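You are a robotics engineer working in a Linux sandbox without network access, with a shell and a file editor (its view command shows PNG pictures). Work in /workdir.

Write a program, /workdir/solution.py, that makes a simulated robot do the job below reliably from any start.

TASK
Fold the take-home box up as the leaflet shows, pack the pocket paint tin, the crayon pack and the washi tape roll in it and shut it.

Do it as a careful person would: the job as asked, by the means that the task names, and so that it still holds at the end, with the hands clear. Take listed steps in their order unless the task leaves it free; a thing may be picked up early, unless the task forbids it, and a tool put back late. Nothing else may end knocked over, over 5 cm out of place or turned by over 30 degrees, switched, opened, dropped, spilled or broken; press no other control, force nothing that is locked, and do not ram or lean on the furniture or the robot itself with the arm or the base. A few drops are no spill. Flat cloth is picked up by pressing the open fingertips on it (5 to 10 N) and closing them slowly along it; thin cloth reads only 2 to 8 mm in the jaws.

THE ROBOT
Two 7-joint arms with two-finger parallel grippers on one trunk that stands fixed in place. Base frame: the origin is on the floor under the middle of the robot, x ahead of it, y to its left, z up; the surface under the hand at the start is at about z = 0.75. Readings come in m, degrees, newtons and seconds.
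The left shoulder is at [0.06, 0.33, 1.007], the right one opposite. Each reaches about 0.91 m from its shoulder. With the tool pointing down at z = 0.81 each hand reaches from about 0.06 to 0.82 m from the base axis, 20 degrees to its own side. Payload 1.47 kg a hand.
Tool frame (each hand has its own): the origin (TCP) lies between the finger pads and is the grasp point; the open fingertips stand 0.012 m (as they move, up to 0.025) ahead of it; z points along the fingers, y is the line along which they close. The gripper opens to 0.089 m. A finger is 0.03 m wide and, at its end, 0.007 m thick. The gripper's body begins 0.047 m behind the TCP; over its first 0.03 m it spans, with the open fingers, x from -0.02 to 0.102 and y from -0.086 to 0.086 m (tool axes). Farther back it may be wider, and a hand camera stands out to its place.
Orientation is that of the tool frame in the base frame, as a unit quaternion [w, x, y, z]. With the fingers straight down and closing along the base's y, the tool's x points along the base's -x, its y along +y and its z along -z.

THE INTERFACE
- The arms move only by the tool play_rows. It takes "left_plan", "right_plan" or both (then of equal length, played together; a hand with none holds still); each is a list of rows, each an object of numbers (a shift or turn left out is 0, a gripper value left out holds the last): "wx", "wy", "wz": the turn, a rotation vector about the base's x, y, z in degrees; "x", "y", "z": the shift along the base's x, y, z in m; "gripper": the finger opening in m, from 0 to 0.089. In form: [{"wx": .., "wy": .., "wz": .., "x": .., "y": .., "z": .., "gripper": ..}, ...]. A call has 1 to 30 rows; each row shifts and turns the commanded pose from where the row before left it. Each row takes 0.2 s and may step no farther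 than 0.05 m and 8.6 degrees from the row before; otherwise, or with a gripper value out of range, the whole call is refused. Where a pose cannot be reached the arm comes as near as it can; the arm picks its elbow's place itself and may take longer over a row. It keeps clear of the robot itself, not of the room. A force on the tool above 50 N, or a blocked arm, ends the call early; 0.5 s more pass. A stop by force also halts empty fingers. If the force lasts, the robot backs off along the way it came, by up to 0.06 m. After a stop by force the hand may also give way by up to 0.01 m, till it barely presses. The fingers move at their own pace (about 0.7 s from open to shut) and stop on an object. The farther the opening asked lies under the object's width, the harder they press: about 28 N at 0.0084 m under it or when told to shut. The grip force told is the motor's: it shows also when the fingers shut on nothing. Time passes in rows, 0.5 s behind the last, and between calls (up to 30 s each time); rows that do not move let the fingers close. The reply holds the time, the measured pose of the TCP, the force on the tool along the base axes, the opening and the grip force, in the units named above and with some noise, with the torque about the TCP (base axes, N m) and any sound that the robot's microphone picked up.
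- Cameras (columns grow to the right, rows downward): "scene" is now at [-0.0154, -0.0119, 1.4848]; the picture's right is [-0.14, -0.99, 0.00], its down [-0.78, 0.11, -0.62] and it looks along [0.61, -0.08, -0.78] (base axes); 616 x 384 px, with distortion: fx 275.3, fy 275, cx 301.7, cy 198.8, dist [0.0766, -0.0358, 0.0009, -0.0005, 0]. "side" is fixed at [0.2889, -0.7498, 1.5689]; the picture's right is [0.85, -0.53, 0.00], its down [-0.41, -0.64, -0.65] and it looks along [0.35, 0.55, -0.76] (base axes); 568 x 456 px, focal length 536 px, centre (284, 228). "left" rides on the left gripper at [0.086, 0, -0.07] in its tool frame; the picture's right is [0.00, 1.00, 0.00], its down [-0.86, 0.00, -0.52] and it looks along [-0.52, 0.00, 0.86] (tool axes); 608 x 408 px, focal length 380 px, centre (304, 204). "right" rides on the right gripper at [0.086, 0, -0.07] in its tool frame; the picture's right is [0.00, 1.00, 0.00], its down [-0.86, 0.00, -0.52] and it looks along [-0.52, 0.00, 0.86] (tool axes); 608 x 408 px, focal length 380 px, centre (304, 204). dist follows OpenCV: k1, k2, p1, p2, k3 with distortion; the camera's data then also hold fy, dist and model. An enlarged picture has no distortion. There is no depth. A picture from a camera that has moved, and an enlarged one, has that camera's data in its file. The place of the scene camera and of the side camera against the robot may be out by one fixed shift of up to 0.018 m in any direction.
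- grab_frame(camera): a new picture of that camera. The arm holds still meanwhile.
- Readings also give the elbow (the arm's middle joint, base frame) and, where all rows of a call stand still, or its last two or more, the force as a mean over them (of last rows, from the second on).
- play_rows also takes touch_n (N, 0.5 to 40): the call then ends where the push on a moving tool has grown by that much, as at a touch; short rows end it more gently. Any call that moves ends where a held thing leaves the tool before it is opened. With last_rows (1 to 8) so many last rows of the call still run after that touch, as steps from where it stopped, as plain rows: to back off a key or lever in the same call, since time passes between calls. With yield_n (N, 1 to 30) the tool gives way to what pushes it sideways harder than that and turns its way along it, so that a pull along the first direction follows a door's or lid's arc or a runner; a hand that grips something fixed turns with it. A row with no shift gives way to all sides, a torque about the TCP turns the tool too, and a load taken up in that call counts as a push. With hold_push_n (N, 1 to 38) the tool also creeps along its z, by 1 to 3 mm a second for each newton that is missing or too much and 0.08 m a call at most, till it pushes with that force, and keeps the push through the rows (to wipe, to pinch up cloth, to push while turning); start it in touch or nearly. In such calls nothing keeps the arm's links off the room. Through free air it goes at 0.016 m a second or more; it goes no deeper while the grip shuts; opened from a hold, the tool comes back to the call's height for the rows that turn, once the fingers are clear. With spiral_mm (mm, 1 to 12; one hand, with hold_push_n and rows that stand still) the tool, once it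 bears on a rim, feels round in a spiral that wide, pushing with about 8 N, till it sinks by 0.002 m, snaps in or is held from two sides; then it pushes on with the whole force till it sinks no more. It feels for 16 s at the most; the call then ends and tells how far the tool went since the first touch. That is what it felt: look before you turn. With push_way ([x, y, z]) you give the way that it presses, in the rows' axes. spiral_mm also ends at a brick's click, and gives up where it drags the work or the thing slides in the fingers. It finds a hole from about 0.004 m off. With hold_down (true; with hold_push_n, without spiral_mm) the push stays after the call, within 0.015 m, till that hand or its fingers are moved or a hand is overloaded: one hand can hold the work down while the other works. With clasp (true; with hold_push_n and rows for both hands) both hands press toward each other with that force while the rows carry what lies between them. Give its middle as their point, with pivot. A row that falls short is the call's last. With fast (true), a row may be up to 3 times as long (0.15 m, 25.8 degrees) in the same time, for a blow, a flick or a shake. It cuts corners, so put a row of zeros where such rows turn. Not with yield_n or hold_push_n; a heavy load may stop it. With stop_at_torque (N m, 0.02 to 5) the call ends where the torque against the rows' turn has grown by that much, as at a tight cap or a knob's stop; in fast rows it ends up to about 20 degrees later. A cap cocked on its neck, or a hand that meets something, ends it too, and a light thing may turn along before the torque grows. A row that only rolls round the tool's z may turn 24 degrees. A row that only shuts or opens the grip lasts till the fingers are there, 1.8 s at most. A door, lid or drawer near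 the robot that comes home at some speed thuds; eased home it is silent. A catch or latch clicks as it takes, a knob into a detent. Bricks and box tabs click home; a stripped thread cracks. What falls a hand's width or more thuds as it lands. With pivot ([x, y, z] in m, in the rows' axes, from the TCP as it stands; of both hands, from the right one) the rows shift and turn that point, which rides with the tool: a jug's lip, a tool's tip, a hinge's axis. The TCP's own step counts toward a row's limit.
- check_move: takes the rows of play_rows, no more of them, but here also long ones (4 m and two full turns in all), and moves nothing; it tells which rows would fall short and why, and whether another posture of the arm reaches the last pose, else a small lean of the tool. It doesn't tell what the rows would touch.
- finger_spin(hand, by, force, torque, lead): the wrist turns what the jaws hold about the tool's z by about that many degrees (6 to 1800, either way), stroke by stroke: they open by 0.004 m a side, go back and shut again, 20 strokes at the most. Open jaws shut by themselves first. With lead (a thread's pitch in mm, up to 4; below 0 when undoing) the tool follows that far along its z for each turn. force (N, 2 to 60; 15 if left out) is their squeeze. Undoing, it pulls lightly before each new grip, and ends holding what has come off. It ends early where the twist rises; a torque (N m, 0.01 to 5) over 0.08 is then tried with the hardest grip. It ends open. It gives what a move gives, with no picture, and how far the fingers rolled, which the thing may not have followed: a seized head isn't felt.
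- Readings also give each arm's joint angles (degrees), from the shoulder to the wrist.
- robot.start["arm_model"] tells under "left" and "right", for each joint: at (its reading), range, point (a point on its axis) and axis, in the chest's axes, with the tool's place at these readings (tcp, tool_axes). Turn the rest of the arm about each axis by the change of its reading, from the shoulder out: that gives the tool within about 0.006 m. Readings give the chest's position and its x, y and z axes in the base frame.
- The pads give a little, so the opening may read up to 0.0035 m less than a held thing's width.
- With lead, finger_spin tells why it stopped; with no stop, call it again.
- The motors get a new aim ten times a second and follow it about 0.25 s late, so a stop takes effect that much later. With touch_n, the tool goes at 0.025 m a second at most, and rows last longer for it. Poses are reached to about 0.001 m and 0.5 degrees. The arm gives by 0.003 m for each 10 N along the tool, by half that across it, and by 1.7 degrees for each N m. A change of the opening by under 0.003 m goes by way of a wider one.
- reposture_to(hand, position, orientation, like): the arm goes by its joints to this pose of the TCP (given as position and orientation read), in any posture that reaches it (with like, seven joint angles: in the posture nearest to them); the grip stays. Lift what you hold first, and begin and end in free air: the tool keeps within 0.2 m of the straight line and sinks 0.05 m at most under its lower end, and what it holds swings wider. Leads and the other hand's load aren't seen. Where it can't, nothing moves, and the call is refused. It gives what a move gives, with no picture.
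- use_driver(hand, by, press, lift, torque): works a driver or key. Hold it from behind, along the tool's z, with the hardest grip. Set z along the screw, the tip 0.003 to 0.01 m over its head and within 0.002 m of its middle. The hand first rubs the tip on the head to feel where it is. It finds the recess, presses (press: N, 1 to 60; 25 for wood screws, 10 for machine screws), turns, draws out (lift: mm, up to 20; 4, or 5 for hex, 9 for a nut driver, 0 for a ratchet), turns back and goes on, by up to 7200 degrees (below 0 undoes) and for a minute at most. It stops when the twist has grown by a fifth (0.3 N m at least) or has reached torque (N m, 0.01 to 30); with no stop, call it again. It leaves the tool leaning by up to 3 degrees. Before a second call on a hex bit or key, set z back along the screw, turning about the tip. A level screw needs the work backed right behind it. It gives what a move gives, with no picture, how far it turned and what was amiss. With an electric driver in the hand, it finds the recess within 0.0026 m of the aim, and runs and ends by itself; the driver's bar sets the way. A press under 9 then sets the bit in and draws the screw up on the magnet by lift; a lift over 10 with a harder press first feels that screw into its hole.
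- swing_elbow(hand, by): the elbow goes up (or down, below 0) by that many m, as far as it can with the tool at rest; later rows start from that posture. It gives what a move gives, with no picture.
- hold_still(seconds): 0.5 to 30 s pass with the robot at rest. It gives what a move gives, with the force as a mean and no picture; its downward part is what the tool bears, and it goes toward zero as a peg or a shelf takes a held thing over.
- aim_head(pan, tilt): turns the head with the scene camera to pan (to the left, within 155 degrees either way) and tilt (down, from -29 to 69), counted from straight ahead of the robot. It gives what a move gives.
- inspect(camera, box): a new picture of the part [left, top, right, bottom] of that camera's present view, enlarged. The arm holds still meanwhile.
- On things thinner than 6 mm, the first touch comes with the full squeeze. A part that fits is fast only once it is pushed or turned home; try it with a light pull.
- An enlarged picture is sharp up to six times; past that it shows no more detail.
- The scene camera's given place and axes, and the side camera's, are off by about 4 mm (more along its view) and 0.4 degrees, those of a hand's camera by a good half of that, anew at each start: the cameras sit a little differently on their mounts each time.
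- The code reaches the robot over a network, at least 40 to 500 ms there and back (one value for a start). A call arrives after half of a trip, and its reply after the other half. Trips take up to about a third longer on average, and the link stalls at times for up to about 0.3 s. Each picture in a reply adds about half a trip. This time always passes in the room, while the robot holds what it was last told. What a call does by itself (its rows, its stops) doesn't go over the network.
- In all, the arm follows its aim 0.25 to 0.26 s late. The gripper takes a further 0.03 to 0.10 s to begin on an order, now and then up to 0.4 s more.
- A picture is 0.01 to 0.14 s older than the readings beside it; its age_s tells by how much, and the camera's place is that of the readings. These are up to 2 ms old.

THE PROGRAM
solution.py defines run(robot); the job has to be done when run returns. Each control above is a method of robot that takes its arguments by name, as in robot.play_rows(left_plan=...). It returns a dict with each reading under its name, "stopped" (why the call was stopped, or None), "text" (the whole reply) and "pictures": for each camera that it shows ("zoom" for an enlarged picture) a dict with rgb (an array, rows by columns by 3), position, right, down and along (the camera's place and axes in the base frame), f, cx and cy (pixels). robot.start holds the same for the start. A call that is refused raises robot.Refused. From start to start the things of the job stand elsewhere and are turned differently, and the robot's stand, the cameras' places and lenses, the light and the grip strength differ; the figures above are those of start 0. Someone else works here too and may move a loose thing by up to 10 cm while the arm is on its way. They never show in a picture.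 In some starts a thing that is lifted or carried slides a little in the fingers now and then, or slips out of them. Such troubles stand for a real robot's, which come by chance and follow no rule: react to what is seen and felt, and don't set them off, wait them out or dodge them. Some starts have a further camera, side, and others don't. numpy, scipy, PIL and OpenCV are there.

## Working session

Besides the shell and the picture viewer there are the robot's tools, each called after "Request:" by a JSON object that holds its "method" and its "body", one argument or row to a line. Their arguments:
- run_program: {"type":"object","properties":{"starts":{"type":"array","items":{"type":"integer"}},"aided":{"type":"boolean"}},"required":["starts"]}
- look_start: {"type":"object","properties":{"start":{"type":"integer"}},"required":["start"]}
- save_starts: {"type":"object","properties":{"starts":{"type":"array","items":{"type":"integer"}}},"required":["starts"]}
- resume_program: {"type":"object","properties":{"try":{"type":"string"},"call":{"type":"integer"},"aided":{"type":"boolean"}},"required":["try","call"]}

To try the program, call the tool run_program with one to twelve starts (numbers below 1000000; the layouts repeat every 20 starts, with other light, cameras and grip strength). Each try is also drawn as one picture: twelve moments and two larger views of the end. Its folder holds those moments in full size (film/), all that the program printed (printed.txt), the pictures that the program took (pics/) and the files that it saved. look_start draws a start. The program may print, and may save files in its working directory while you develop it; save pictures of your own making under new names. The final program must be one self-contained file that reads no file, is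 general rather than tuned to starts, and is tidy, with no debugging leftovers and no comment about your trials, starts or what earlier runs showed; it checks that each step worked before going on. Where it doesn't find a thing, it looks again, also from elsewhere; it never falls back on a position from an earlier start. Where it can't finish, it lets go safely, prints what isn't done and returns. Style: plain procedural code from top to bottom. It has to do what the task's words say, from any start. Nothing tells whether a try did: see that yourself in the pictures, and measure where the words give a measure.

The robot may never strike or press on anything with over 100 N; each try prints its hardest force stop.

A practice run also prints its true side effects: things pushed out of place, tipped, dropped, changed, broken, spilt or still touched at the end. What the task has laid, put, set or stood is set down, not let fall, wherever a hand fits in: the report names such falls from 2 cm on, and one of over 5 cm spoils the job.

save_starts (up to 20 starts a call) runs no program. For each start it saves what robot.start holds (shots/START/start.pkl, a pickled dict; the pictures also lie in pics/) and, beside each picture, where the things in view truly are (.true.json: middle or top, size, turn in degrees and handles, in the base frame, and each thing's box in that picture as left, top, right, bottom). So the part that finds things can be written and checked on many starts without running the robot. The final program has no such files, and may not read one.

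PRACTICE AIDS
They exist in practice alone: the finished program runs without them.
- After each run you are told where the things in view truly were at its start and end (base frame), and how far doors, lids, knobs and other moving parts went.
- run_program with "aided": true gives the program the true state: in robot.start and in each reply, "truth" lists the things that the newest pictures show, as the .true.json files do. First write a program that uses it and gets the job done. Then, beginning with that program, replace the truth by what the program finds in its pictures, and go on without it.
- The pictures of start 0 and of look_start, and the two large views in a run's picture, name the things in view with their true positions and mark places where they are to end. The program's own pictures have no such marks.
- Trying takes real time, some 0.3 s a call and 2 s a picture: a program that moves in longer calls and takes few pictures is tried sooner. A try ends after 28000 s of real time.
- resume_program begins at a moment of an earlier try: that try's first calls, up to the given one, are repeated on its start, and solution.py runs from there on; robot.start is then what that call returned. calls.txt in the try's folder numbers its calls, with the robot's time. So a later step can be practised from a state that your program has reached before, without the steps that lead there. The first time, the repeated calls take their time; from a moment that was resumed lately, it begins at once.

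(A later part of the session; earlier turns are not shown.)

Request:
{"method": "resume_program", "body": {
  "try": "078_start66",
  "call": 268,
  "aided": true
}}

```text
start 66: the program ran to its end; ended at 663 s after 58 calls; force stops 0; side effects: kit box is still touched; picture: runs/082_start66/film.png
truly, at the start (base frame, m): take-home box middle [0.329, -0.009, 0.751], turned 177.0 degrees; pocket paint tin middle [0.358, 0.286, 0.759], turned -119.0 degrees; take-home box inside top [0.329, -0.011, 0.753], turned 177.0 degrees; crayon pack middle [0.534, 0.259, 0.759], turned -67.0 degrees; washi tape roll middle [0.545, 0.153, 0.759], turned 142.0 degrees; take-home box left side middle [0.437, -0.015, 0.751], turned to -0.0 degrees (shut 90.0, open 0.0); take-home box left back ear middle [0.43, -0.128, 0.751], turned to 0.0 degrees (shut 90.0, open 0.0); box leaflet middle [0.643, -0.226, 0.883], turned -108.0 degrees; take-home box left front ear middle [0.443, 0.097, 0.751], turned to -0.0 degrees (shut 90.0, open 0.0); take-home box back wall middle [0.322, -0.122, 0.751], turned to -0.0 degrees (shut 90.0, open 0.0); take-home box left lid wing middle [0.413, -0.239, 0.751], turned to 0.0 degrees (shut 90.0, open 0.0); take-home box front wall middle [0.336, 0.104, 0.751], turned to -0.0 degrees (shut 90.0, open 0.0); take-home box wall top middle [0.337, 0.134, 0.751], turned to -0.0 degrees (shut 90.0, open 0.0); take-home box lid middle [0.316, -0.23, 0.751], turned to 0.0 degrees (shut 90.0, open 0.0); take-home box inner wall middle [0.339, 0.163, 0.751], turned to -0.0 degrees (shut 90.0, open 0.0); take-home box right side middle [0.221, -0.002, 0.751], turned to -0.0 degrees (shut 90.0, open 0.0)
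truly, at the end (base frame, m): take-home box middle [0.351, -0.023, 0.751], turned -171.0 degrees; pocket paint tin middle [0.366, 0.304, 0.759], turned -119.0 degrees; take-home box inside top [0.351, -0.025, 0.753], turned -171.0 degrees; crayon pack middle [0.534, 0.259, 0.759], turned -67.0 degrees; washi tape roll middle [0.545, 0.153, 0.759], turned 142.0 degrees; take-home box right side middle [0.271, -0.036, 0.778], turned to 89.6 degrees (shut 90.0, open 0.0); take-home box left side middle [0.432, -0.011, 0.778], turned to 89.6 degrees (shut 90.0, open 0.0); take-home box right back ear middle [0.313, -0.115, 0.778], turned to 87.0 degrees (shut 90.0, open 0.0); take-home box left back ear middle [0.416, -0.099, 0.778], turned to 86.6 degrees (shut 90.0, open 0.0); take-home box inner wall middle [0.339, 0.055, 0.778], turned to 86.0 degrees (shut 90.0, open 0.0); take-home box back wall middle [0.369, -0.132, 0.764], turned to 27.1 degrees (shut 90.0, open 0.0); take-home box front wall middle [0.337, 0.062, 0.778], turned to 89.5 degrees (shut 90.0, open 0.0); take-home box wall top middle [0.338, 0.059, 0.804], turned to 93.2 degrees (shut 90.0, open 0.0); take-home box right front ear middle [0.286, 0.051, 0.778], turned to 89.6 degrees (shut 90.0, open 0.0); take-home box left front ear middle [0.39, 0.067, 0.778], turned to 89.6 degrees (shut 90.0, open 0.0); take-home box lid middle [0.382, -0.218, 0.828], turned to 12.5 degrees (shut 90.0, open 0.0)
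truly, parts that move: take-home box left side turns from 90 (shut) to 0 (open) degrees: -0 at the start, -0 to 159.1 on the way, 89.6 at the end; take-home box left back ear turns from 90 (shut) to 0 (open) degrees: 0 at the start, -71.1 to 163.3 on the way, 86.6 at the end; take-home box left front ear turns from 90 (shut) to 0 (open) degrees: -0 at the start, -71.2 to 155.5 on the way, 89.6 at the end; take-home box back wall turns from 90 (shut) to 0 (open) degrees: -0 at the start, -0.1 to 42.8 on the way, 27.1 at the end; take-home box left lid wing turns from 90 (shut) to 0 (open) degrees: 0 at the start, 0 to 166.6 on the way, 92.6 at the end; take-home box front wall turns from 90 (shut) to 0 (open) degrees: -0 at the start, -0 to 90.6 on the way, 89.5 at the end; take-home box wall top turns from 90 (shut) to 0 (open) degrees: -0 at the start, -0 to 119 on the way, 93.2 at the end; take-home box lid turns from 90 (shut) to 0 (open) degrees: 0 at the start, -0.3 to 22.4 on the way, 12.5 at the end
  >> 275 right hand out of reach, approached as far as the arm can: row 8 (row 8: joint 2, 4 at its end (1 is at the shoulder); short by 0.004 m and 2.0 degrees)
  >> 276 right hand out of reach, approached as far as the arm can: row 1 (row 1: joint 2, 4 at its end (1 is at the shoulder); short by 0.005 m and 3.0 degrees)
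  >> 290 right hand out of reach, approached as far as the arm can: row 11 (row 11: the arm would meet the robot's body; short by 0.005 m and 2.0 degrees)
The box is folded, packed and shut.
```

Request:
{"method": "save_starts", "body": {
  "starts": [23,51,100,101,102,103,104,105,106,107,108,109,110,111,112,113,114,115,116,117]
}}

```text
shots/23: start.pkl, pics/000_scene.true.json, pics/000_right.true.json, pics/000_left.true.json, pics/000_side.true.json
shots/51: start.pkl, pics/000_scene.true.json, pics/000_right.true.json, pics/000_left.true.json, pics/000_side.true.json
shots/100: start.pkl, pics/000_scene.true.json, pics/000_right.true.json, pics/000_left.true.json, pics/000_side.true.json
shots/101: start.pkl, pics/000_scene.true.json, pics/000_right.true.json, pics/000_left.true.json, pics/000_side.true.json
shots/102: start.pkl, pics/000_scene.true.json, pics/000_right.true.json, pics/000_left.true.json, pics/000_side.true.json
shots/103: start.pkl, pics/000_scene.true.json, pics/000_right.true.json, pics/000_left.true.json, pics/000_side.true.json
shots/104: start.pkl, pics/000_scene.true.json, pics/000_right.true.json, pics/000_left.true.json, pics/000_side.true.json
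shots/105: start.pkl, pics/000_scene.true.json, pics/000_right.true.json, pics/000_left.true.json, pics/000_side.true.json
shots/106: start.pkl, pics/000_scene.true.json, pics/000_right.true.json, pics/000_left.true.json, pics/000_side.true.json
shots/107: start.pkl, pics/000_scene.true.json, pics/000_right.true.json, pics/000_left.true.json, pics/000_side.true.json
shots/108: start.pkl, pics/000_scene.true.json, pics/000_right.true.json, pics/000_left.true.json, pics/000_side.true.json
shots/109: start.pkl, pics/000_scene.true.json, pics/000_right.true.json, pics/000_left.true.json, pics/000_side.true.json
shots/110: start.pkl, pics/000_scene.true.json, pics/000_right.true.json, pics/000_left.true.json, pics/000_side.true.json
shots/111: start.pkl, pics/000_scene.true.json, pics/000_right.true.json, pics/000_left.true.json, pics/000_side.true.json
shots/112: start.pkl, pics/000_scene.true.json, pics/000_right.true.json, pics/000_left.true.json, pics/000_side.true.json
shots/113: start.pkl, pics/000_scene.true.json, pics/000_right.true.json, pics/000_left.true.json, pics/000_side.true.json
shots/114: start.pkl, pics/000_scene.true.json, pics/000_right.true.json, pics/000_left.true.json, pics/000_side.true.json
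shots/115: start.pkl, pics/000_scene.true.json, pics/000_right.true.json, pics/000_left.true.json, pics/000_side.true.json
shots/116: start.pkl, pics/000_scene.true.json, pics/000_right.true.json, pics/000_left.true.json, pics/000_side.true.json
shots/117: start.pkl, pics/000_scene.true.json, pics/000_right.true.json, pics/000_left.true.json, pics/000_side.true.json
```

```bash
cd /workdir; dev/ts 082_start66 268 305 | cut -c1-110; cat runs/082_start66/looks.txt | cut -c1-100; ls shots | tr '\n' ' '; cat dev/col.py
```

```text
270 press:253 L[1.2 -19.6 7.4] F[-0 -1 29] g61.2/10 A=90 B=93 C=86 sF=90 sN=90 efF=90 efN=90 ebF=87 ebN=87 bk=
272 approach:247 R[-98.7 -222 91.6] F[0 1 -1] g70.1/0
273 fold_wing:1145 R[-97.8 -222 91.1] F[1 1 0] g4.0/2
274 grip:199 R[-97.8 -222.1 91.1] F[1 -1 0] g4.0/3
275 fold_wing:1147 R[-95.4 -194 123.1] F[-5 -1 -1] g7.3/6 bk=39 wN=21
276 fold_wing:1147 R[-93.7 -191.4 125.5] F[-4 -1 0] g6.9/6 wN=25
277 fold_wing:1147 R[-76 -174.5 140.3] F[-0 1 -1] g5.3/3  row 17 (right hand): the held thing left the tool li
278 fold_wing:1147 R[-63.7 -177.5 135.3] F[-2 -2 2] g5.6/4 bk=35 lid=22 wN=126
279 fold_wing:1149 R[-82.2 -211.3 107.2] F[3 -1 1] g4.5/3 bk=25 lid=13 wN=69
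280 fold_wing:1150 R[-83.6 -210.9 106.2] F[-1 -0 -0] g29.9/0 wN=65
281 fold_wing:1151 R[-102.1 -220.9 180.6] F[0 -1 1] g29.9/0
283 stow:233 R[-91.6 -466.2 265.5] F[0 -0 -0] g29.9/0 J6=133
285 stow:239 R[-93.3 -466.6 265.6] F[1 -0 -1] g0.1/23
287 approach:247 R[-119.2 -227.8 145.7] F[-1 1 -0] g37.5/0
288 fold_wing:1158 R[-96.5 -224.6 75.9] F[-0 0 -1] g37.5/0
289 fold_wing:1159 R[-95.5 -201.6 107.9] F[-0 0 0] g37.5/0 bk=32 wN=67
290 fold_wing:1160 R[-60 -195.3 110.6] F[-4 1 -2] g35.4/1 wN=131
291 fold_wing:1161 R[-53.8 -203 101.5] F[-4 -2 1] g11.5/2 wN=166
292 grip:199 R[-53.6 -203.2 101.4] F[-2 -2 1] g12.1/2
293 fold_wing:1163 R[-54.5 -187.4 124.2] F[-8 -4 3] g70.1/0 bk=29 lid=19 wN=92 fl=-7
294 fold_wing:1164 R[-105.5 -284.1 167.2] F[0 -0 0] g70.1/0 bk=27 fl=-0
296 stow:233 R[-94.9 -467.5 270.5] F[-0 -1 -1] g70.1/0 lid=12
298 stow:239 R[-95 -466.7 265.5] F[1 -0 -0] g0.0/22
301 approach:247 R[99.4 -217 94.1] F[0 -1 -0] g70.3/0
302 fold_wing:1145 R[99.6 -217.4 94.3] F[1 -0 0] g4.8/2
303 grip:199 R[99.5 -217.4 94.4] F[0 -0 -0] g4.8/2
304 fold_wing:1147 R[70 -174.6 139.3] F[4 -1 1] g5.6/2 bk=38 lid=19 wF=112
305 fold_wing:1147 R[64.6 -176.9 136.6] F[2 -0 0] g5.5/2 wF=127
#9 fold the near wing @269 t=534
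  L271 (349,-25,8.9) e(-1.4,-0.0,-0.1) A=90/90 B=90/93 C=90/86 sF=90/90 sN=89/90 efF=90/90 efN=90/90
  L286 (350,-25,9.1) e(-1.7,-0.3,-0.0) lid=9/12 wN=67
  L299 (351,-24,9.6) e(-1.4,-0.0,0.1) wN=91
#10 fold the far wing @299 t=605
  L300 (351,-24,9.6) e(-1.5,-0.1,0.1)
  L313 (350,-24,9.3) e(-1.1,0.2,-0.0) wF=67
  L326 (350,-24,9.1) e(-1.3,-0.3,0.0) wF=93
0 1 10 100 101 102 103 104 105 106 107 108 109 11 110 111 112 113 114 115 116 117 12 13 14 15 16 17 18 19 2 23 3 4 5 51 6 7 8 9 import sys; sys.path.insert(0,'dev')
from rect import *
import pickle,glob
def truth(n):
    T={}
    for f in glob.glob(f'shots/{n}/pics/*.true.json'):
        d=json.load(open(f))
        for t in (d if isinstance(d,list) else d.get('things',d.get('truth'))): T[t['name']]=t
    return T
if __name__=='__main__':
  for n in range(20):
    P=pickle.load(open(f'shots/{n}/start.pkl','rb'))['pictures']; T=truth(n); d=P['scene']
    im=d['rgb'].astype(float)+4
    def at(p,r=2):
        u,v=proj(d,np.array(p)).astype(int); c=np.median(im[v-r:v+r+1,u-r:u+r+1].reshape(-1,3),0); return '%5.2f %5.2f %3d|'%(np.log(c[0]/c[2]),np.log(c[1]/c[2]),c.max())
    b=np.array(T['take-home box']['centre'])
    a=np.log(im[...,0]/im[...,2]); m=a<-0.3; c=np.median(im[m],0)
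    print('%2d'%n,'table %5.2f %5.2f %3d|'%(np.log(c[0]/c[2]),np.log(c[1]/c[2]),c.max()),at(b),*[at(T[k]['centre']) for k in ('pocket paint tin','crayon pack','washi tape roll')],'side' in P,d['f'],P['left']['f'],P['left']['rgb'].shape)
```

```bash
cd /workdir && ls && wc -l src/*.py && cat src/a_head.py src/b_motion.py
```

```text
dev
pics
runs
shots
solution.py
src
start0
  106 src/a_head.py
  194 src/b_motion.py
  286 src/c_see.py
  137 src/d_survey.py
  107 src/e_items.py
  224 src/f_fold.py
  185 src/g_lid.py
   53 src/z_run.py
 1292 total
"""Fold the take-home box, pack the paint tin, the crayons and the tape roll in it, and shut it.

Lengths are in mm and angles in degrees. Box coordinates start on the table under the middle of
the box's base: x points away from the robot, y toward the front wall, z up. Creased card springs
back by nearly half, so every crease is bent well past the angle at which it is to rest.
"""
import re
from contextlib import suppress

import cv2
import numpy as np
from scipy.ndimage import map_coordinates
from scipy.spatial.transform import Rotation

TABLE = 750.0
DOWN = np.diag([-1.0, 1.0, -1.0])
SHOULDER = {'left': np.array([60.0, 330.0, 1007.0]), 'right': np.array([60.0, -330.0, 1007.0])}
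STOW = {'left': np.array([330.0, 430.0, 1040.0]), 'right': np.array([330.0, -500.0, 1040.0])}
STOW_YAW = {'left': 140.0, 'right': -140.0}
JOINT_STIFFNESS = np.array([550.0, 780.0, 1200.0, 2000.0, 260.0, 220.0, 70.0])
SIDE = {-1: 'near', 1: 'far'}
END = {-1: 'back', 1: 'front'}


def both_halves(points):
    return points + [(-x, y) for x, y in reversed(points)]


# Each panel of the flat blank: the panel it hangs on, a point of its crease, the way it extends, its outline.
PANELS = {
    'base': (None, (0, 0), (0, 1), both_halves([(81.4, -86.6), (81.4, 86.6)])),
    'front wall': ('base', (0, 86.6), (0, 1), both_halves([(83, 86.6), (83, 139.7)])),
    'wall top': ('front wall', (0, 139.7), (0, 1), both_halves([(79, 139.7), (79, 146.6)])),
    'inner wall': ('wall top', (0, 146.6), (0, 1),
                   both_halves([(79, 146.6), (76, 198), (62, 198), (61, 201), (29, 201), (28, 198)])),
    'back wall': ('base', (0, -86.6), (0, -1), both_halves([(81.4, -86.6), (81.4, -139.4)])),
    'lid': ('back wall', (0, -139.4), (0, -1), both_halves([(77, -139.4), (77, -302.5)])),
    'flap': ('lid', (0, -302.5), (0, -1), both_halves([(72, -302.5), (61, -347)])),
}
for s in SIDE:
    PANELS[f'{SIDE[s]} side'] = ('base', (s * 81.4, 0), (s, 0), [
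        (s * x, y) for x, y in ((81.4, -83.3), (134.8, -83.3), (134.8, 83.3), (81.4, 83.3))])
    PANELS[f'{SIDE[s]} wing'] = ('lid', (s * 77, 0), (s, 0), [
        (s * x, y) for x, y in ((77, -146), (83, -147), (93, -153), (101, -162), (110, -176), (122, -195),
                                (122, -278), (77, -296))])
    for e in END:
        PANELS[f'{SIDE[s]} {END[e]} ear'] = (f'{SIDE[s]} side', (0, e * 83.3), (0, e), [
            (s * x, e * y) for x, y in ((85, 83.3), (133, 83.3), (133, 123), (123, 143), (85, 143))])

# Each item: length, width, height, and its place in the box.
ITEMS = {
    'paint tin': (80, 50, 18, (-30, -32)),
    'crayon pack': (90, 42, 18, (32, -27)),
    'tape roll': (46, 46, 19, (-18, 42)),
}

link = {}   # the robot, its latest readings and a picture that gives the scene camera's view
aim = {}    # the commanded pose of each hand
model = {}  # the box's place, the angle of each crease and the mounting errors of the cameras


# ---------------------------------------------------------------- geometry

def sin(angle):
    return np.sin(np.radians(angle))


def cos(angle):
    return np.cos(np.radians(angle))


def turn(axis, angle):
    return Rotation.from_rotvec(np.array(axis, float) * angle, degrees=True).as_matrix()


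def rx(angle):
    return turn((1, 0, 0), angle)


def ry(angle):
    return turn((0, 1, 0), angle)


def rz(angle):
    return turn((0, 0, 1), angle)


def from_box(point):
    return np.array([model['x'], model['y'], TABLE]) + np.asarray(point, float) @ rz(model['yaw']).T


def to_box(point):
    return (point - np.array([model['x'], model['y'], TABLE])) @ rz(model['yaw'])


def panel_frames(state):
    """The turn and shift that take each panel's flat outline to its place in the base frame."""
    frames = {'base': (rz(state['yaw']), np.array([state['x'], state['y'], TABLE + 1.5]))}
    for name, (parent, crease, way, _) in PANELS.items():
        if parent:
            rotation, shift = frames[parent]
            fold, pivot = turn((way[1], -way[0], 0), state[name]), np.array([*crease, 0.0])
            frames[name] = (rotation @ fold, shift + rotation @ (pivot - fold @ pivot))
    return frames


# ---------------------------------------------------------------- moving the arms

class OutOfReach(RuntimeError):
    pass


def call(control, **arguments):
    reply = getattr(link['robot'], control)(**arguments)
    if 'left_position' in reply:
        link['now'] = reply
    return reply


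def pose(hand):
    w, x, y, z = link['now'][hand + '_orientation']
    return np.array(link['now'][hand + '_position']) * 1000, Rotation.from_quat([x, y, z, w]).as_matrix()


def opening(hand):
    return link['now'][hand + '_grip_width'] * 1000


def force(hand):
    """The force on the tool in box axes."""
    return np.array(link['now'][hand + '_contact_force']) @ rz(model['yaw'])


def finger_length(gap):
    """How far the fingertips stand ahead of the TCP at this opening."""
    return np.sqrt(55.0 ** 2 - (gap / 2 - 8.985) ** 2) - 30.04


def tips(point, rotation, gap=0.0, edge=0.0):
    """The waypoint that puts the fingertips at a point of the box; edge moves that spot along the tool's x."""
    rotation = rz(model['yaw']) @ rotation
    return from_box(point) - rotation @ [edge, 0, finger_length(gap)], rotation, gap


def tips_now(hand):
    position, rotation = pose(hand)
    return to_box(position + rotation[:, 2] * finger_length(opening(hand)))


def split(start, waypoints, step, swing):
    """Poses along straight lines through the waypoints, at most one step and one swing apart."""
    position, rotation = start
    poses = []
    for goal, goal_rotation, gap in waypoints:
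        change = Rotation.from_matrix(goal_rotation @ rotation.T).as_rotvec(degrees=True)
        count = max(1, int(np.ceil(max(np.linalg.norm(goal - position) / step, np.linalg.norm(change) / swing))))
        poses += [(position + (goal - position) * i / count, turn(change, i / count) @ rotation, gap)
                  for i in range(1, count + 1)]
        position, rotation = goal, goal_rotation
    return poses


def move(hand, waypoints, step=40, swing=8, **options):
    """Move through waypoints (position, rotation, opening). Tells 'done', 'touched' or 'lost' (a held thing)."""
    poses, outcome = split(aim[hand], waypoints, step, swing), 'done'
    while poses:
        poses = split(aim[hand], poses[:1], 45, 8.3) + poses[1:]
        position, rotation = aim[hand]
        rows = []
        for goal, goal_rotation, gap in poses[:30]:
            change = Rotation.from_matrix(goal_rotation @ rotation.T).as_rotvec(degrees=True)
            rows.append(dict(zip(('x', 'y', 'z', 'wx', 'wy', 'wz'), map(float, [*(goal - position) / 1000, *change]))))
            if gap is not None and gap != link.get(hand + ' gap'):
                rows[-1]['gripper'] = float(gap) / 1000
                link[hand + ' gap'] = gap
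            position, rotation = goal, goal_rotation
        reply = call('play_rows', **{hand + '_plan': rows}, **options)
        stopped = reply['stopped'] or ''
        if not stopped and 'out of reach' not in reply['text']:
            aim[hand], poses = (position, rotation), poses[30:]
            continue
        link[hand + ' gap'] = None
        aim.update({name: pose(name) for name in aim})
        if 'as much as was asked' in stopped:
            return 'touched'
        if 'held thing left' in stopped:
            poses, outcome = poses[int(re.search(r'row (\d+)', stopped)[1]) - 1:], 'lost'
        elif stopped:
            raise RuntimeError(f'the {hand} hand was {stopped}')
        else:
            short = re.search(r'row (\d+):.*short by ([\d.]+) m and ([\d.]+) degrees', reply['text'])
            if not short or float(short[2]) > 0.012 or float(short[3]) > 4:
                raise OutOfReach(f'the {hand} hand cannot reach there')
            poses = poses[int(short[1]):]
    return outcome


def grip(hand, gap):
    call('play_rows', **{hand + '_plan': [{'gripper': gap / 1000}]})
    link[hand + ' gap'] = gap


def shifted(hand, shift, gap=None):
    """The waypoint that lies by a shift in base axes from the commanded pose."""
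    return aim[hand][0] + shift, aim[hand][1], gap


def settle(hand):
    """Let the hand come to rest in free air and count further moves from where it truly is."""
    call('play_rows', **{hand + '_plan': [{'x': 0.0}] * 2})
    aim[hand] = pose(hand)


def rise(hand, height):
    """Raise the fingertips to this height over the table; this also ends a hold."""
    aim[hand] = pose(hand)
    if tips_now(hand)[2] < height - 5:
        move(hand, [shifted(hand, [0, 0, height - tips_now(hand)[2]])])
    settle(hand)


def halfway(hand, position):
    return np.array([*(position + STOW[hand])[:2] / 2, max(position[2], TABLE + 250)])


def stow(hand):
    """Raise the hand, take it aside and give the arm a plain posture with the wrist in mid range."""
    rotation = rz(STOW_YAW[hand]) @ DOWN
    if np.linalg.norm(pose(hand)[0] - STOW[hand]) < 10:
        return
    rise(hand, 120)
    with suppress(OutOfReach):
        move(hand, [(halfway(hand, aim[hand][0]), aim[hand][1], None), (STOW[hand], rotation, None)], step=45)
    grip(hand, 0)
    offset = STOW[hand] - SHOULDER[hand]
    bearing = np.degrees(np.arctan2(offset[1], offset[0]))
    sense = -1 if hand == 'left' else 1
    x, y, z, w = Rotation.from_matrix(rotation).as_quat()
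    call('reposture_to', hand=hand, position=(STOW[hand] / 1000).tolist(), orientation=[w, x, y, z],
         like=[sense * bearing, -35, 0, 130, 0, 85, sense * (bearing - STOW_YAW[hand]) - 180])
    aim[hand] = pose(hand)


def approach(hand, waypoints):
    """Come in from the stowed place, turning the tool on the first half of the way."""
    position, rotation, gap = waypoints[0]
    move(hand, [(halfway(hand, position), rotation, gap), *waypoints], step=45)


def press(hand, newtons, shift=(0, 0)):
    """Press straight down and keep pressing, with a small shift in box axes."""
    x, y, _ = rz(model['yaw']) @ [*shift, 0] / 3000
    reply = call('play_rows', **{hand + '_plan': [{'x': float(x), 'y': float(y)}] * 3 + [{'x': 0.0}] * 2},
                 hold_push_n=newtons, push_way=[0, 0, -1], hold_down=True)
    aim[hand] = pose(hand)
    return reply


def brace(hand, newtons, sideways=(0, 0)):
    """Set the holding hand's push, and its sideways force against what the other hand is about to do."""
    for _ in range(4):
        miss = force(hand)[:2] - sideways
        if np.linalg.norm(miss) < 2.5 and abs(force(hand)[2] - newtons) < 4:
            break
        if press(hand, newtons, np.clip(miss * 0.45, -6, 6))['stopped']:
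            press(hand, newtons - 4)
            break
    if force(hand)[2] < newtons / 2:
        raise RuntimeError(f'the {hand} hand does not hold the box down')


def hold(hand, y, rotation, newtons, sideways=(0, 0), gap=0.0):
    """Hold the box down by its base, and see where it lies under the hand."""
    if force(hand)[2] < 8 or np.linalg.norm(tips_now(hand)[:2] - [0, y]) > 12:
        stow(hand)
        look()
        approach(hand, [tips((0, y, 120), rotation, gap), tips((0, y, 12 + gap / 15), rotation, gap)])
        if move(hand, [tips((0, y, -3), rotation, gap)], touch_n=3) != 'touched':
            raise RuntimeError('the base was not felt')
        press(hand, newtons / 2)
    brace(hand, newtons, sideways)
    look()
    if np.linalg.norm(tips_now(hand)[:2] - [0, y]) > 16:
        raise RuntimeError('the box was moved')


def compliance(hand):
    """How far the fingertips give way to a force in this posture, in mm per N along the box's axes."""
    arm = link['robot'].start['arm_model'][hand]
    points, axes = np.array(arm['point']), np.array(arm['axis'])
    tip = np.array(arm['tcp']) + 0.024 * np.array(arm['tool_axes'])[2]
    for j, angle in enumerate(link['now'][hand + '_joint angles']):
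        rotation = turn(axes[j], angle - arm['at'][j])
        tip = points[j] + rotation @ (tip - points[j])
        points[j + 1:] = points[j] + (points[j + 1:] - points[j]) @ rotation.T
        axes[j + 1:] = axes[j + 1:] @ rotation.T
    levers = (np.cross(axes, tip - points) @ rz(model['yaw'])).T
    return levers / JOINT_STIFFNESS @ levers.T * 1000
```

```bash
cd /workdir && cat src/c_see.py
```

```text
# ---------------------------------------------------------------- seeing the box

def project(shot, points, state):
    """Pixel places of base-frame points, with the camera's mounting errors taken out."""
    error = np.array([state.get((shot['camera'], i), 0.0) for i in range(6)])
    axes = np.array([shot['right'], shot['down'], shot['along']]).T
    seen = ((points - np.array(shot['position']) * 1000) @ axes - error[:3]) @ turn(error[3:], 1)
    x, y = seen[..., 0] / seen[..., 2], seen[..., 1] / seen[..., 2]
    if shot.get('dist') is not None:
        k1, k2, p1, p2, k3 = shot['dist']
        r2 = x * x + y * y
        scale = 1 + r2 * (k1 + r2 * (k2 + r2 * k3))
        x, y = (x * scale + 2 * p1 * x * y + p2 * (r2 + 2 * x * x), y * scale + 2 * p2 * x * y + p1 * (r2 + 2 * y * y))
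    return np.stack([shot['cx'] + shot['f'] * x, shot['cy'] + shot.get('fy', shot['f']) * y], -1) - 0.5


def sample(image, pixels):
    pixels = pixels.astype(np.float32)
    return cv2.remap(image, pixels[..., 0], pixels[..., 1], cv2.INTER_LINEAR)


def sort_colours(shot, camera):
    """Add maps to a picture: 'kind' is 1 on card and -1 on the blue table, 'cut' is high on corrugated edges."""
    rgb = cv2.GaussianBlur(shot['rgb'].astype(np.float32), (0, 0), 0.8) + 4
    warmth, green = np.log(rgb[..., 0] / rgb[..., 2]), np.log(rgb[..., 1] / rgb[..., 2])
    lit = rgb.max(2) > 35
    bluish = lit & (warmth < -0.15) & (green < 0)
    if bluish.mean() > 0.03:
        warmth, green = warmth - np.median(warmth[bluish]) - 0.42, green - np.median(green[bluish]) - 0.14
    card = lit & (warmth > 0.28) & (green > 0.4 * warmth)
    table = lit & (warmth < -0.18) & (green < -0.02) & (rgb[..., 0] < 175)
    grey = shot['rgb'][..., :2].astype(np.float32).mean(2)
    bright, dark = (cv2.morphologyEx(grey, way, np.ones((5, 5))) for way in (cv2.MORPH_CLOSE, cv2.MORPH_OPEN))
    cut = cv2.GaussianBlur((bright - dark) / (bright + 20) * (rgb[..., 0] - rgb[..., 2] > 10), (0, 0), 1.2)
    red, yellow = (rgb[..., 0] - rgb[..., 1]) / rgb.max(2), (rgb[..., 1] - rgb[..., 2]) / rgb.max(2)
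    items = {'paint tin': (red < -0.22) & (red - yellow / 2 < -0.25) & (yellow < 0.25),
             'crayon pack': (yellow - red / 2 > 0.27) & (yellow > 0.27),
             'tape roll': (red > 0.07) & (yellow < 0.2 * red)}
    return dict(shot, camera=camera, kind=card.astype(np.float32) - table, red_less_blue=rgb[..., 0] - rgb[..., 2],
                cut=cut, **{name: (lit & colour).astype(np.float32) for name, colour in items.items()})


def mark_surroundings(shot):
    """Count what is dark and lies past the edge of the blue top as table too, since the box may overhang there."""
    rows, columns = np.indices(shot['kind'].shape)[..., None]
    rays = ((columns - shot['cx']) * shot['right'] + (rows - shot['cy']) * shot['down']) / shot['f'] + shot['along']
    eye, red = np.array(shot['position']) * 1000, shot['rgb'][..., 0]
    beyond = at_cells(link['table'], eye + rays * (TABLE - eye[2]) / np.minimum(rays[..., 2:], -0.01)) == 0
    shot['kind'][beyond & (red < np.percentile(red * (shot['kind'] > 0), 95) / 2)] = -1
    return shot


def photo(camera):
    return sort_colours(call('grab_frame', camera=camera)['pictures'][camera], camera)


def close_up(points):
    """An enlarged picture from the scene camera that holds these base-frame points."""
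    pixels = project(link['scene'], np.array(points), model)
    height, width = link['scene']['kind'].shape
    middle, half = (pixels.max(0) + pixels.min(0)) / 2, (pixels.max(0) - pixels.min(0)) / 2 + 8
    half = np.array([width, height]) * min(0.5, max(half[0] / width, half[1] / height, 1 / 12))
    middle = np.clip(middle, half, [width, height] - half)
    box = [int(round(value)) for value in (*(middle - half), *(middle + half))]
    return mark_surroundings(sort_colours(call('inspect', camera='scene', box=box)['pictures']['zoom'], 'scene'))


def corners(state):
    """The corners of each panel's two faces in the base frame."""
    return [np.array([(x, y, face) for x, y in PANELS[name][3]]) @ rotation.T + shift
            for name, (rotation, shift) in panel_frames(state).items() for face in (-1.5, 1.5)]


def silhouette(shot, state):
    mask = np.zeros(shot['kind'].shape, np.uint8)
    for polygon in corners(state):
        cv2.fillPoly(mask, [np.round(project(shot, polygon, state) * 8).astype(np.int32)], 1, shift=3)
    return mask


def rim_points():
    """Points along all cut edges: the panel of each, its flat place, and its edge's direction and outward side."""
    outlines = [np.array(outline, np.float32) for _, _, _, outline in PANELS.values()]
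    rim = []
    for number, outline in enumerate(outlines):
        sense = np.sign(cv2.contourArea(outline, oriented=True))
        for start, end in zip(outline, np.roll(outline, -1, 0)):
            length = np.linalg.norm(end - start)
            way = (end - start) / length
            out = np.array([way[1], -way[0]]) * sense
            for point in start + np.outer(np.arange(4, length - 3, 5), way):
                if all(cv2.pointPolygonTest(other, tuple(map(float, point + out)), False) < 0 for other in outlines):
                    rim.append((number, [*point, 0], [*way, 0], [*out, 0]))
    return (np.array(part) for part in zip(*rim))


RIM_PANEL, RIM_POINT, RIM_WAY, RIM_OUT = rim_points()


def rim_places(state, flat):
    rotations, shifts = (np.array(part)[RIM_PANEL] for part in zip(*panel_frames(state).values()))
    return np.einsum('nij,nj->ni', rotations, flat) + shifts


def rim_pixels(shot, state, flat):
    return project(shot, rim_places(state, flat), state)


def facing(shot, state):
    """Which rim points lie on a raised cut face that is turned to the camera and that no panel hides."""
    eye, points = np.array(shot['position']) * 1000, rim_places(state, RIM_POINT)
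    outward = rim_places(state, RIM_POINT + RIM_OUT) - points
    seen = (outward * (eye - points)).sum(1) > 0.55 * np.linalg.norm(eye - points, axis=1)
    seen &= points[:, 2] > TABLE + 10
    for name, (rotation, shift) in panel_frames(state).items():
        start, end = (points + outward - shift) @ rotation, (eye - shift) @ rotation
        share = start[:, 2:] / (start[:, 2:] - end[2])
        hit = (start + share * (end - start))[:, :2]
        within = (hit > np.min(PANELS[name][3], 0)) & (hit < np.max(PANELS[name][3], 0)) & (share > 0) & (share < 1)
        seen &= ~within.all(1)
    return seen


def likeness(shot, state):
    """How well the box in this state explains the picture's card and cut edges."""
    pixels = rim_pixels(shot, state, RIM_POINT)[facing(shot, state), None]
    score = (silhouette(shot, state) * shot['kind']).sum()
    if len(pixels):
        cut = sample(cv2.dilate(shot['cut'], np.ones((5, 5))), pixels)
        score += 700 * ((np.minimum(cut, 0.35) - 0.15) * (sample(shot['kind'], pixels) > 0)).sum()
    return score


def peaks(profiles, wanted):
    """For each row, how far its highest wanted value lies from the middle, and that value."""
    rows, heights = np.arange(len(profiles)), profiles * wanted
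    best = np.clip(np.argmax(heights, 1), 1, profiles.shape[1] - 2)
    before, peak, after = (profiles[rows, best + i] for i in (-1, 0, 1))
    fine = np.clip((before - after) / np.minimum(2 * (before + after - 2 * peak), -1e-6), -1, 1)
    return best + fine - profiles.shape[1] // 2, heights.max(1)


def match_rim(shot, span):
    """Pair the model's rim with steps from card to table, or with cut edges where card lies before card."""
    pixels = rim_pixels(shot, model, RIM_POINT)
    way, out, up = (rim_pixels(shot, model, RIM_POINT + step) - pixels for step in (RIM_WAY, RIM_OUT, [0, 0, 1]))
    normal = way[:, ::-1] * [1, -1] / np.linalg.norm(way, axis=1)[:, None]
    normal *= np.where((normal * out).sum(1) < 0, -1, 1)[:, None]
    flat = RIM_POINT + np.outer(np.sign((normal * up).sum(1)), [0, 0, 1.5])
    beyond = rim_pixels(shot, model, flat) + 3 * normal
    outer = sample(silhouette(shot, model).astype(np.float32), beyond[:, None])[:, 0] < 0.3
    flat[~outer, 2] = 0
    pixels = rim_pixels(shot, model, flat)
    lines = pixels[:, None] + np.arange(-span - 4, span + 5)[:, None] * normal[:, None]
    kind, colour, cut = (sample(shot[name], lines) for name in ('kind', 'red_less_blue', 'cut'))
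    step_at, step = peaks(colour[:, 3:-5] - colour[:, 5:-3], (kind[:, :-8] > 0.5) * (kind[:, 8:] < -0.5))
    ridge_at, ridge = peaks(cut[:, 4:-4], (kind[:, :-8] > 0.5) * (kind[:, 8:] > 0.5))
    good = np.where(outer, step > 8, facing(shot, model) & (ridge > 0.18))
    return flat, normal, pixels + np.where(outer, step_at, ridge_at)[:, None] * normal, good


def fit_model(shots, spreads, spans=(14, 8, 4, 4)):
    """Fit the model's named values, each within its spread, to the pictures. Tells how many rim points agree."""
    keys, prior = list(spreads), np.array([model[key] for key in spreads])
    spread = np.array(list(spreads.values()), float)
    for span in spans:
        matches = [match_rim(shot, span) for shot in shots]

        def misses(values):
            state = {**model, **dict(zip(keys, values))}
            return np.concatenate([((rim_pixels(shot, state, flat) - found) * normal).sum(1)[good]
                                   for shot, (flat, normal, found, good) in zip(shots, matches)])

        values = np.array([model[key] for key in keys])
        miss = misses(values)
        slopes = np.array([(misses(values + nudge) - miss) / 0.05 for nudge in np.eye(len(keys)) * 0.05]).T
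        step = np.zeros(len(keys))
        for _ in range(6):
            weighted = slopes.T / (1 + ((miss + slopes @ step) / (span / 4)) ** 2) / 4
            step = np.linalg.solve(weighted @ slopes + np.diag(spread ** -2),
                                   (prior - values) / spread ** 2 - weighted @ miss)
        model.update(zip(keys, values + step))
    return int((np.abs(miss + slopes @ step) < 2).sum())


# The table from above, in cells of CELL mm: rows run along x, columns along y.
CELL = 3.0
GRID = np.stack(np.meshgrid(np.arange(100, 1100, CELL), np.arange(-1000, 750, CELL), indexing='ij'), -1)


def from_above(shot, image, height=0.0):
    points = np.dstack([GRID, np.full(GRID.shape[:2], TABLE + height)])
    return sample(image, project(shot, points, model))


def cells(polygons):
    """The cells that these polygons in the base frame cover."""
    mask = np.zeros(GRID.shape[:2], np.uint8)
    for polygon in polygons:
        places = (np.array(polygon)[:, :2] - GRID[0, 0])[:, ::-1] / CELL
        cv2.fillPoly(mask, [np.round(places * 8).astype(np.int32)], 1, shift=3)
    return mask


def shadow(shot, polygons):
    """The cells that these polygons hide from the camera."""
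    eye = np.array(shot['position']) * 1000
    return cells([eye + (polygon - eye) * (eye[2] - TABLE) / (eye[2] - polygon[:, 2:]) for polygon in polygons])


def distance_from(mask):
    return cv2.distanceTransform((mask == 0).astype(np.uint8), cv2.DIST_L2, 5) * CELL


def at_cells(image, points):
    return map_coordinates(image, np.moveaxis(points[..., :2] - GRID[0, 0], -1, 0) / CELL, order=1)


def find_table(shot):
    """The cells of the table top: the hull of the large blue patches."""
    blue = (from_above(shot, shot['kind']) < -0.5).astype(np.uint8)
    _, labels, sizes, _ = cv2.connectedComponentsWithStats(cv2.morphologyEx(blue, cv2.MORPH_OPEN, np.ones((7, 7))))
    areas = sizes[1:, cv2.CC_STAT_AREA]
    patches = np.isin(labels, 1 + np.flatnonzero(areas > 0.15 * areas.max(initial=0))).astype(np.uint8)
    if not patches.any():
        return patches
    return cv2.fillConvexPoly(np.zeros_like(patches), cv2.convexHull(cv2.findNonZero(patches)), 1)


def search_box(shot, yaws):
    """Find the box anywhere on the table, in its present shape, at one of these turns."""
    seen = from_above(shot, shot['kind']) * link['table']
    home, best = np.array([model['x'], model['y']]), -np.inf
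    for yaw in yaws:
        mask = shadow(shot, corners({**model, 'yaw': yaw}))
        left, top, width, height = cv2.boundingRect(mask)
        scores = cv2.matchTemplate(seen, mask[top:top + height, left:left + width].astype(np.float32), cv2.TM_CCORR)
        _, score, _, (column, row) = cv2.minMaxLoc(scores)
        if score > best:
            best, found = score, (*(home + np.array([row - top, column - left]) * CELL), yaw)
    model.update(zip(('x', 'y', 'yaw'), found))


def fit_box(shot, guesses):
    """Fit the box to a picture, from the likeliest of these guesses at crease angles. Tells whether they agree."""
    for _ in range(2):
        model.update(max(guesses, key=lambda guess: likeness(shot, {**model, **guess})))
        spreads = {name: 4.0 if abs(model[name]) > 1 else 0.1 for name in PANELS if name != 'base'}
        agreeing = fit_model([shot], {'x': 6, 'y': 6, 'yaw': 2, **spreads}, (14, 8, 4))
    return agreeing >= 30 and (shot['kind'][silhouette(shot, model) > 0] < 0).mean() < 0.06


def look(guesses=({},)):
    """Measure the box again, and search the table for it if it is not where it was."""
    for _ in range(2):
        if fit_box(close_up(np.vstack([polygon for guess in guesses for polygon in corners({**model, **guess})])),
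                   guesses):
            return
        search_box(photo('scene'), model['yaw'] + np.arange(-30, 31, 3))
    raise RuntimeError('the box does not look as it should')


def find_item(shot, name):
    """The item's place and turn (x, y, yaw) in the base frame, or None if the picture does not show it whole."""
    length, width, height, _ = ITEMS[name]
    coarse = (from_above(shot, shot[name], height) > 0.4) & (distance_from(link['table']) < 30)
    _, labels = cv2.connectedComponents(cv2.dilate(coarse.astype(np.uint8), np.ones((3, 3))))
    areas = np.bincount(labels[coarse], minlength=1)
    for label in [label for label in np.argsort(-areas)[:4] if areas[label] > 20]:
        patch = GRID[labels == label].mean(0) + np.stack(np.meshgrid(np.arange(-80, 80), np.arange(-80, 80)), -1)
        pixels = project(shot, np.dstack([patch, np.full((160, 160), TABLE + height)]), model)
        fine = cv2.morphologyEx((sample(shot[name], pixels) > 0.5).astype(np.uint8), cv2.MORPH_OPEN, np.ones((3, 3)))
        fine = (fine > 0) & (at_cells((labels == label).astype(np.float32), patch) > 0.1)
        if not fine.any():
            continue
        middle, sizes, yaw = cv2.minAreaRect(patch[fine].astype(np.float32))
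        extra = np.array([max(sizes) - length, min(sizes) - width])
        if extra.min() > -9 and extra.max() < 25:
            # The item's walls show on the camera's side only, so its top is measured from the other side.
            yaw += 90 * (sizes[0] < sizes[1])
            axes = rz(yaw)[:2, :2]
            view = (middle - np.array(shot['position'][:2]) * 1000) @ axes
            return np.array([*(middle + axes @ (np.clip(view / 30, -1, 1) * np.maximum(extra, 0) / 2)), yaw])
    return None
```

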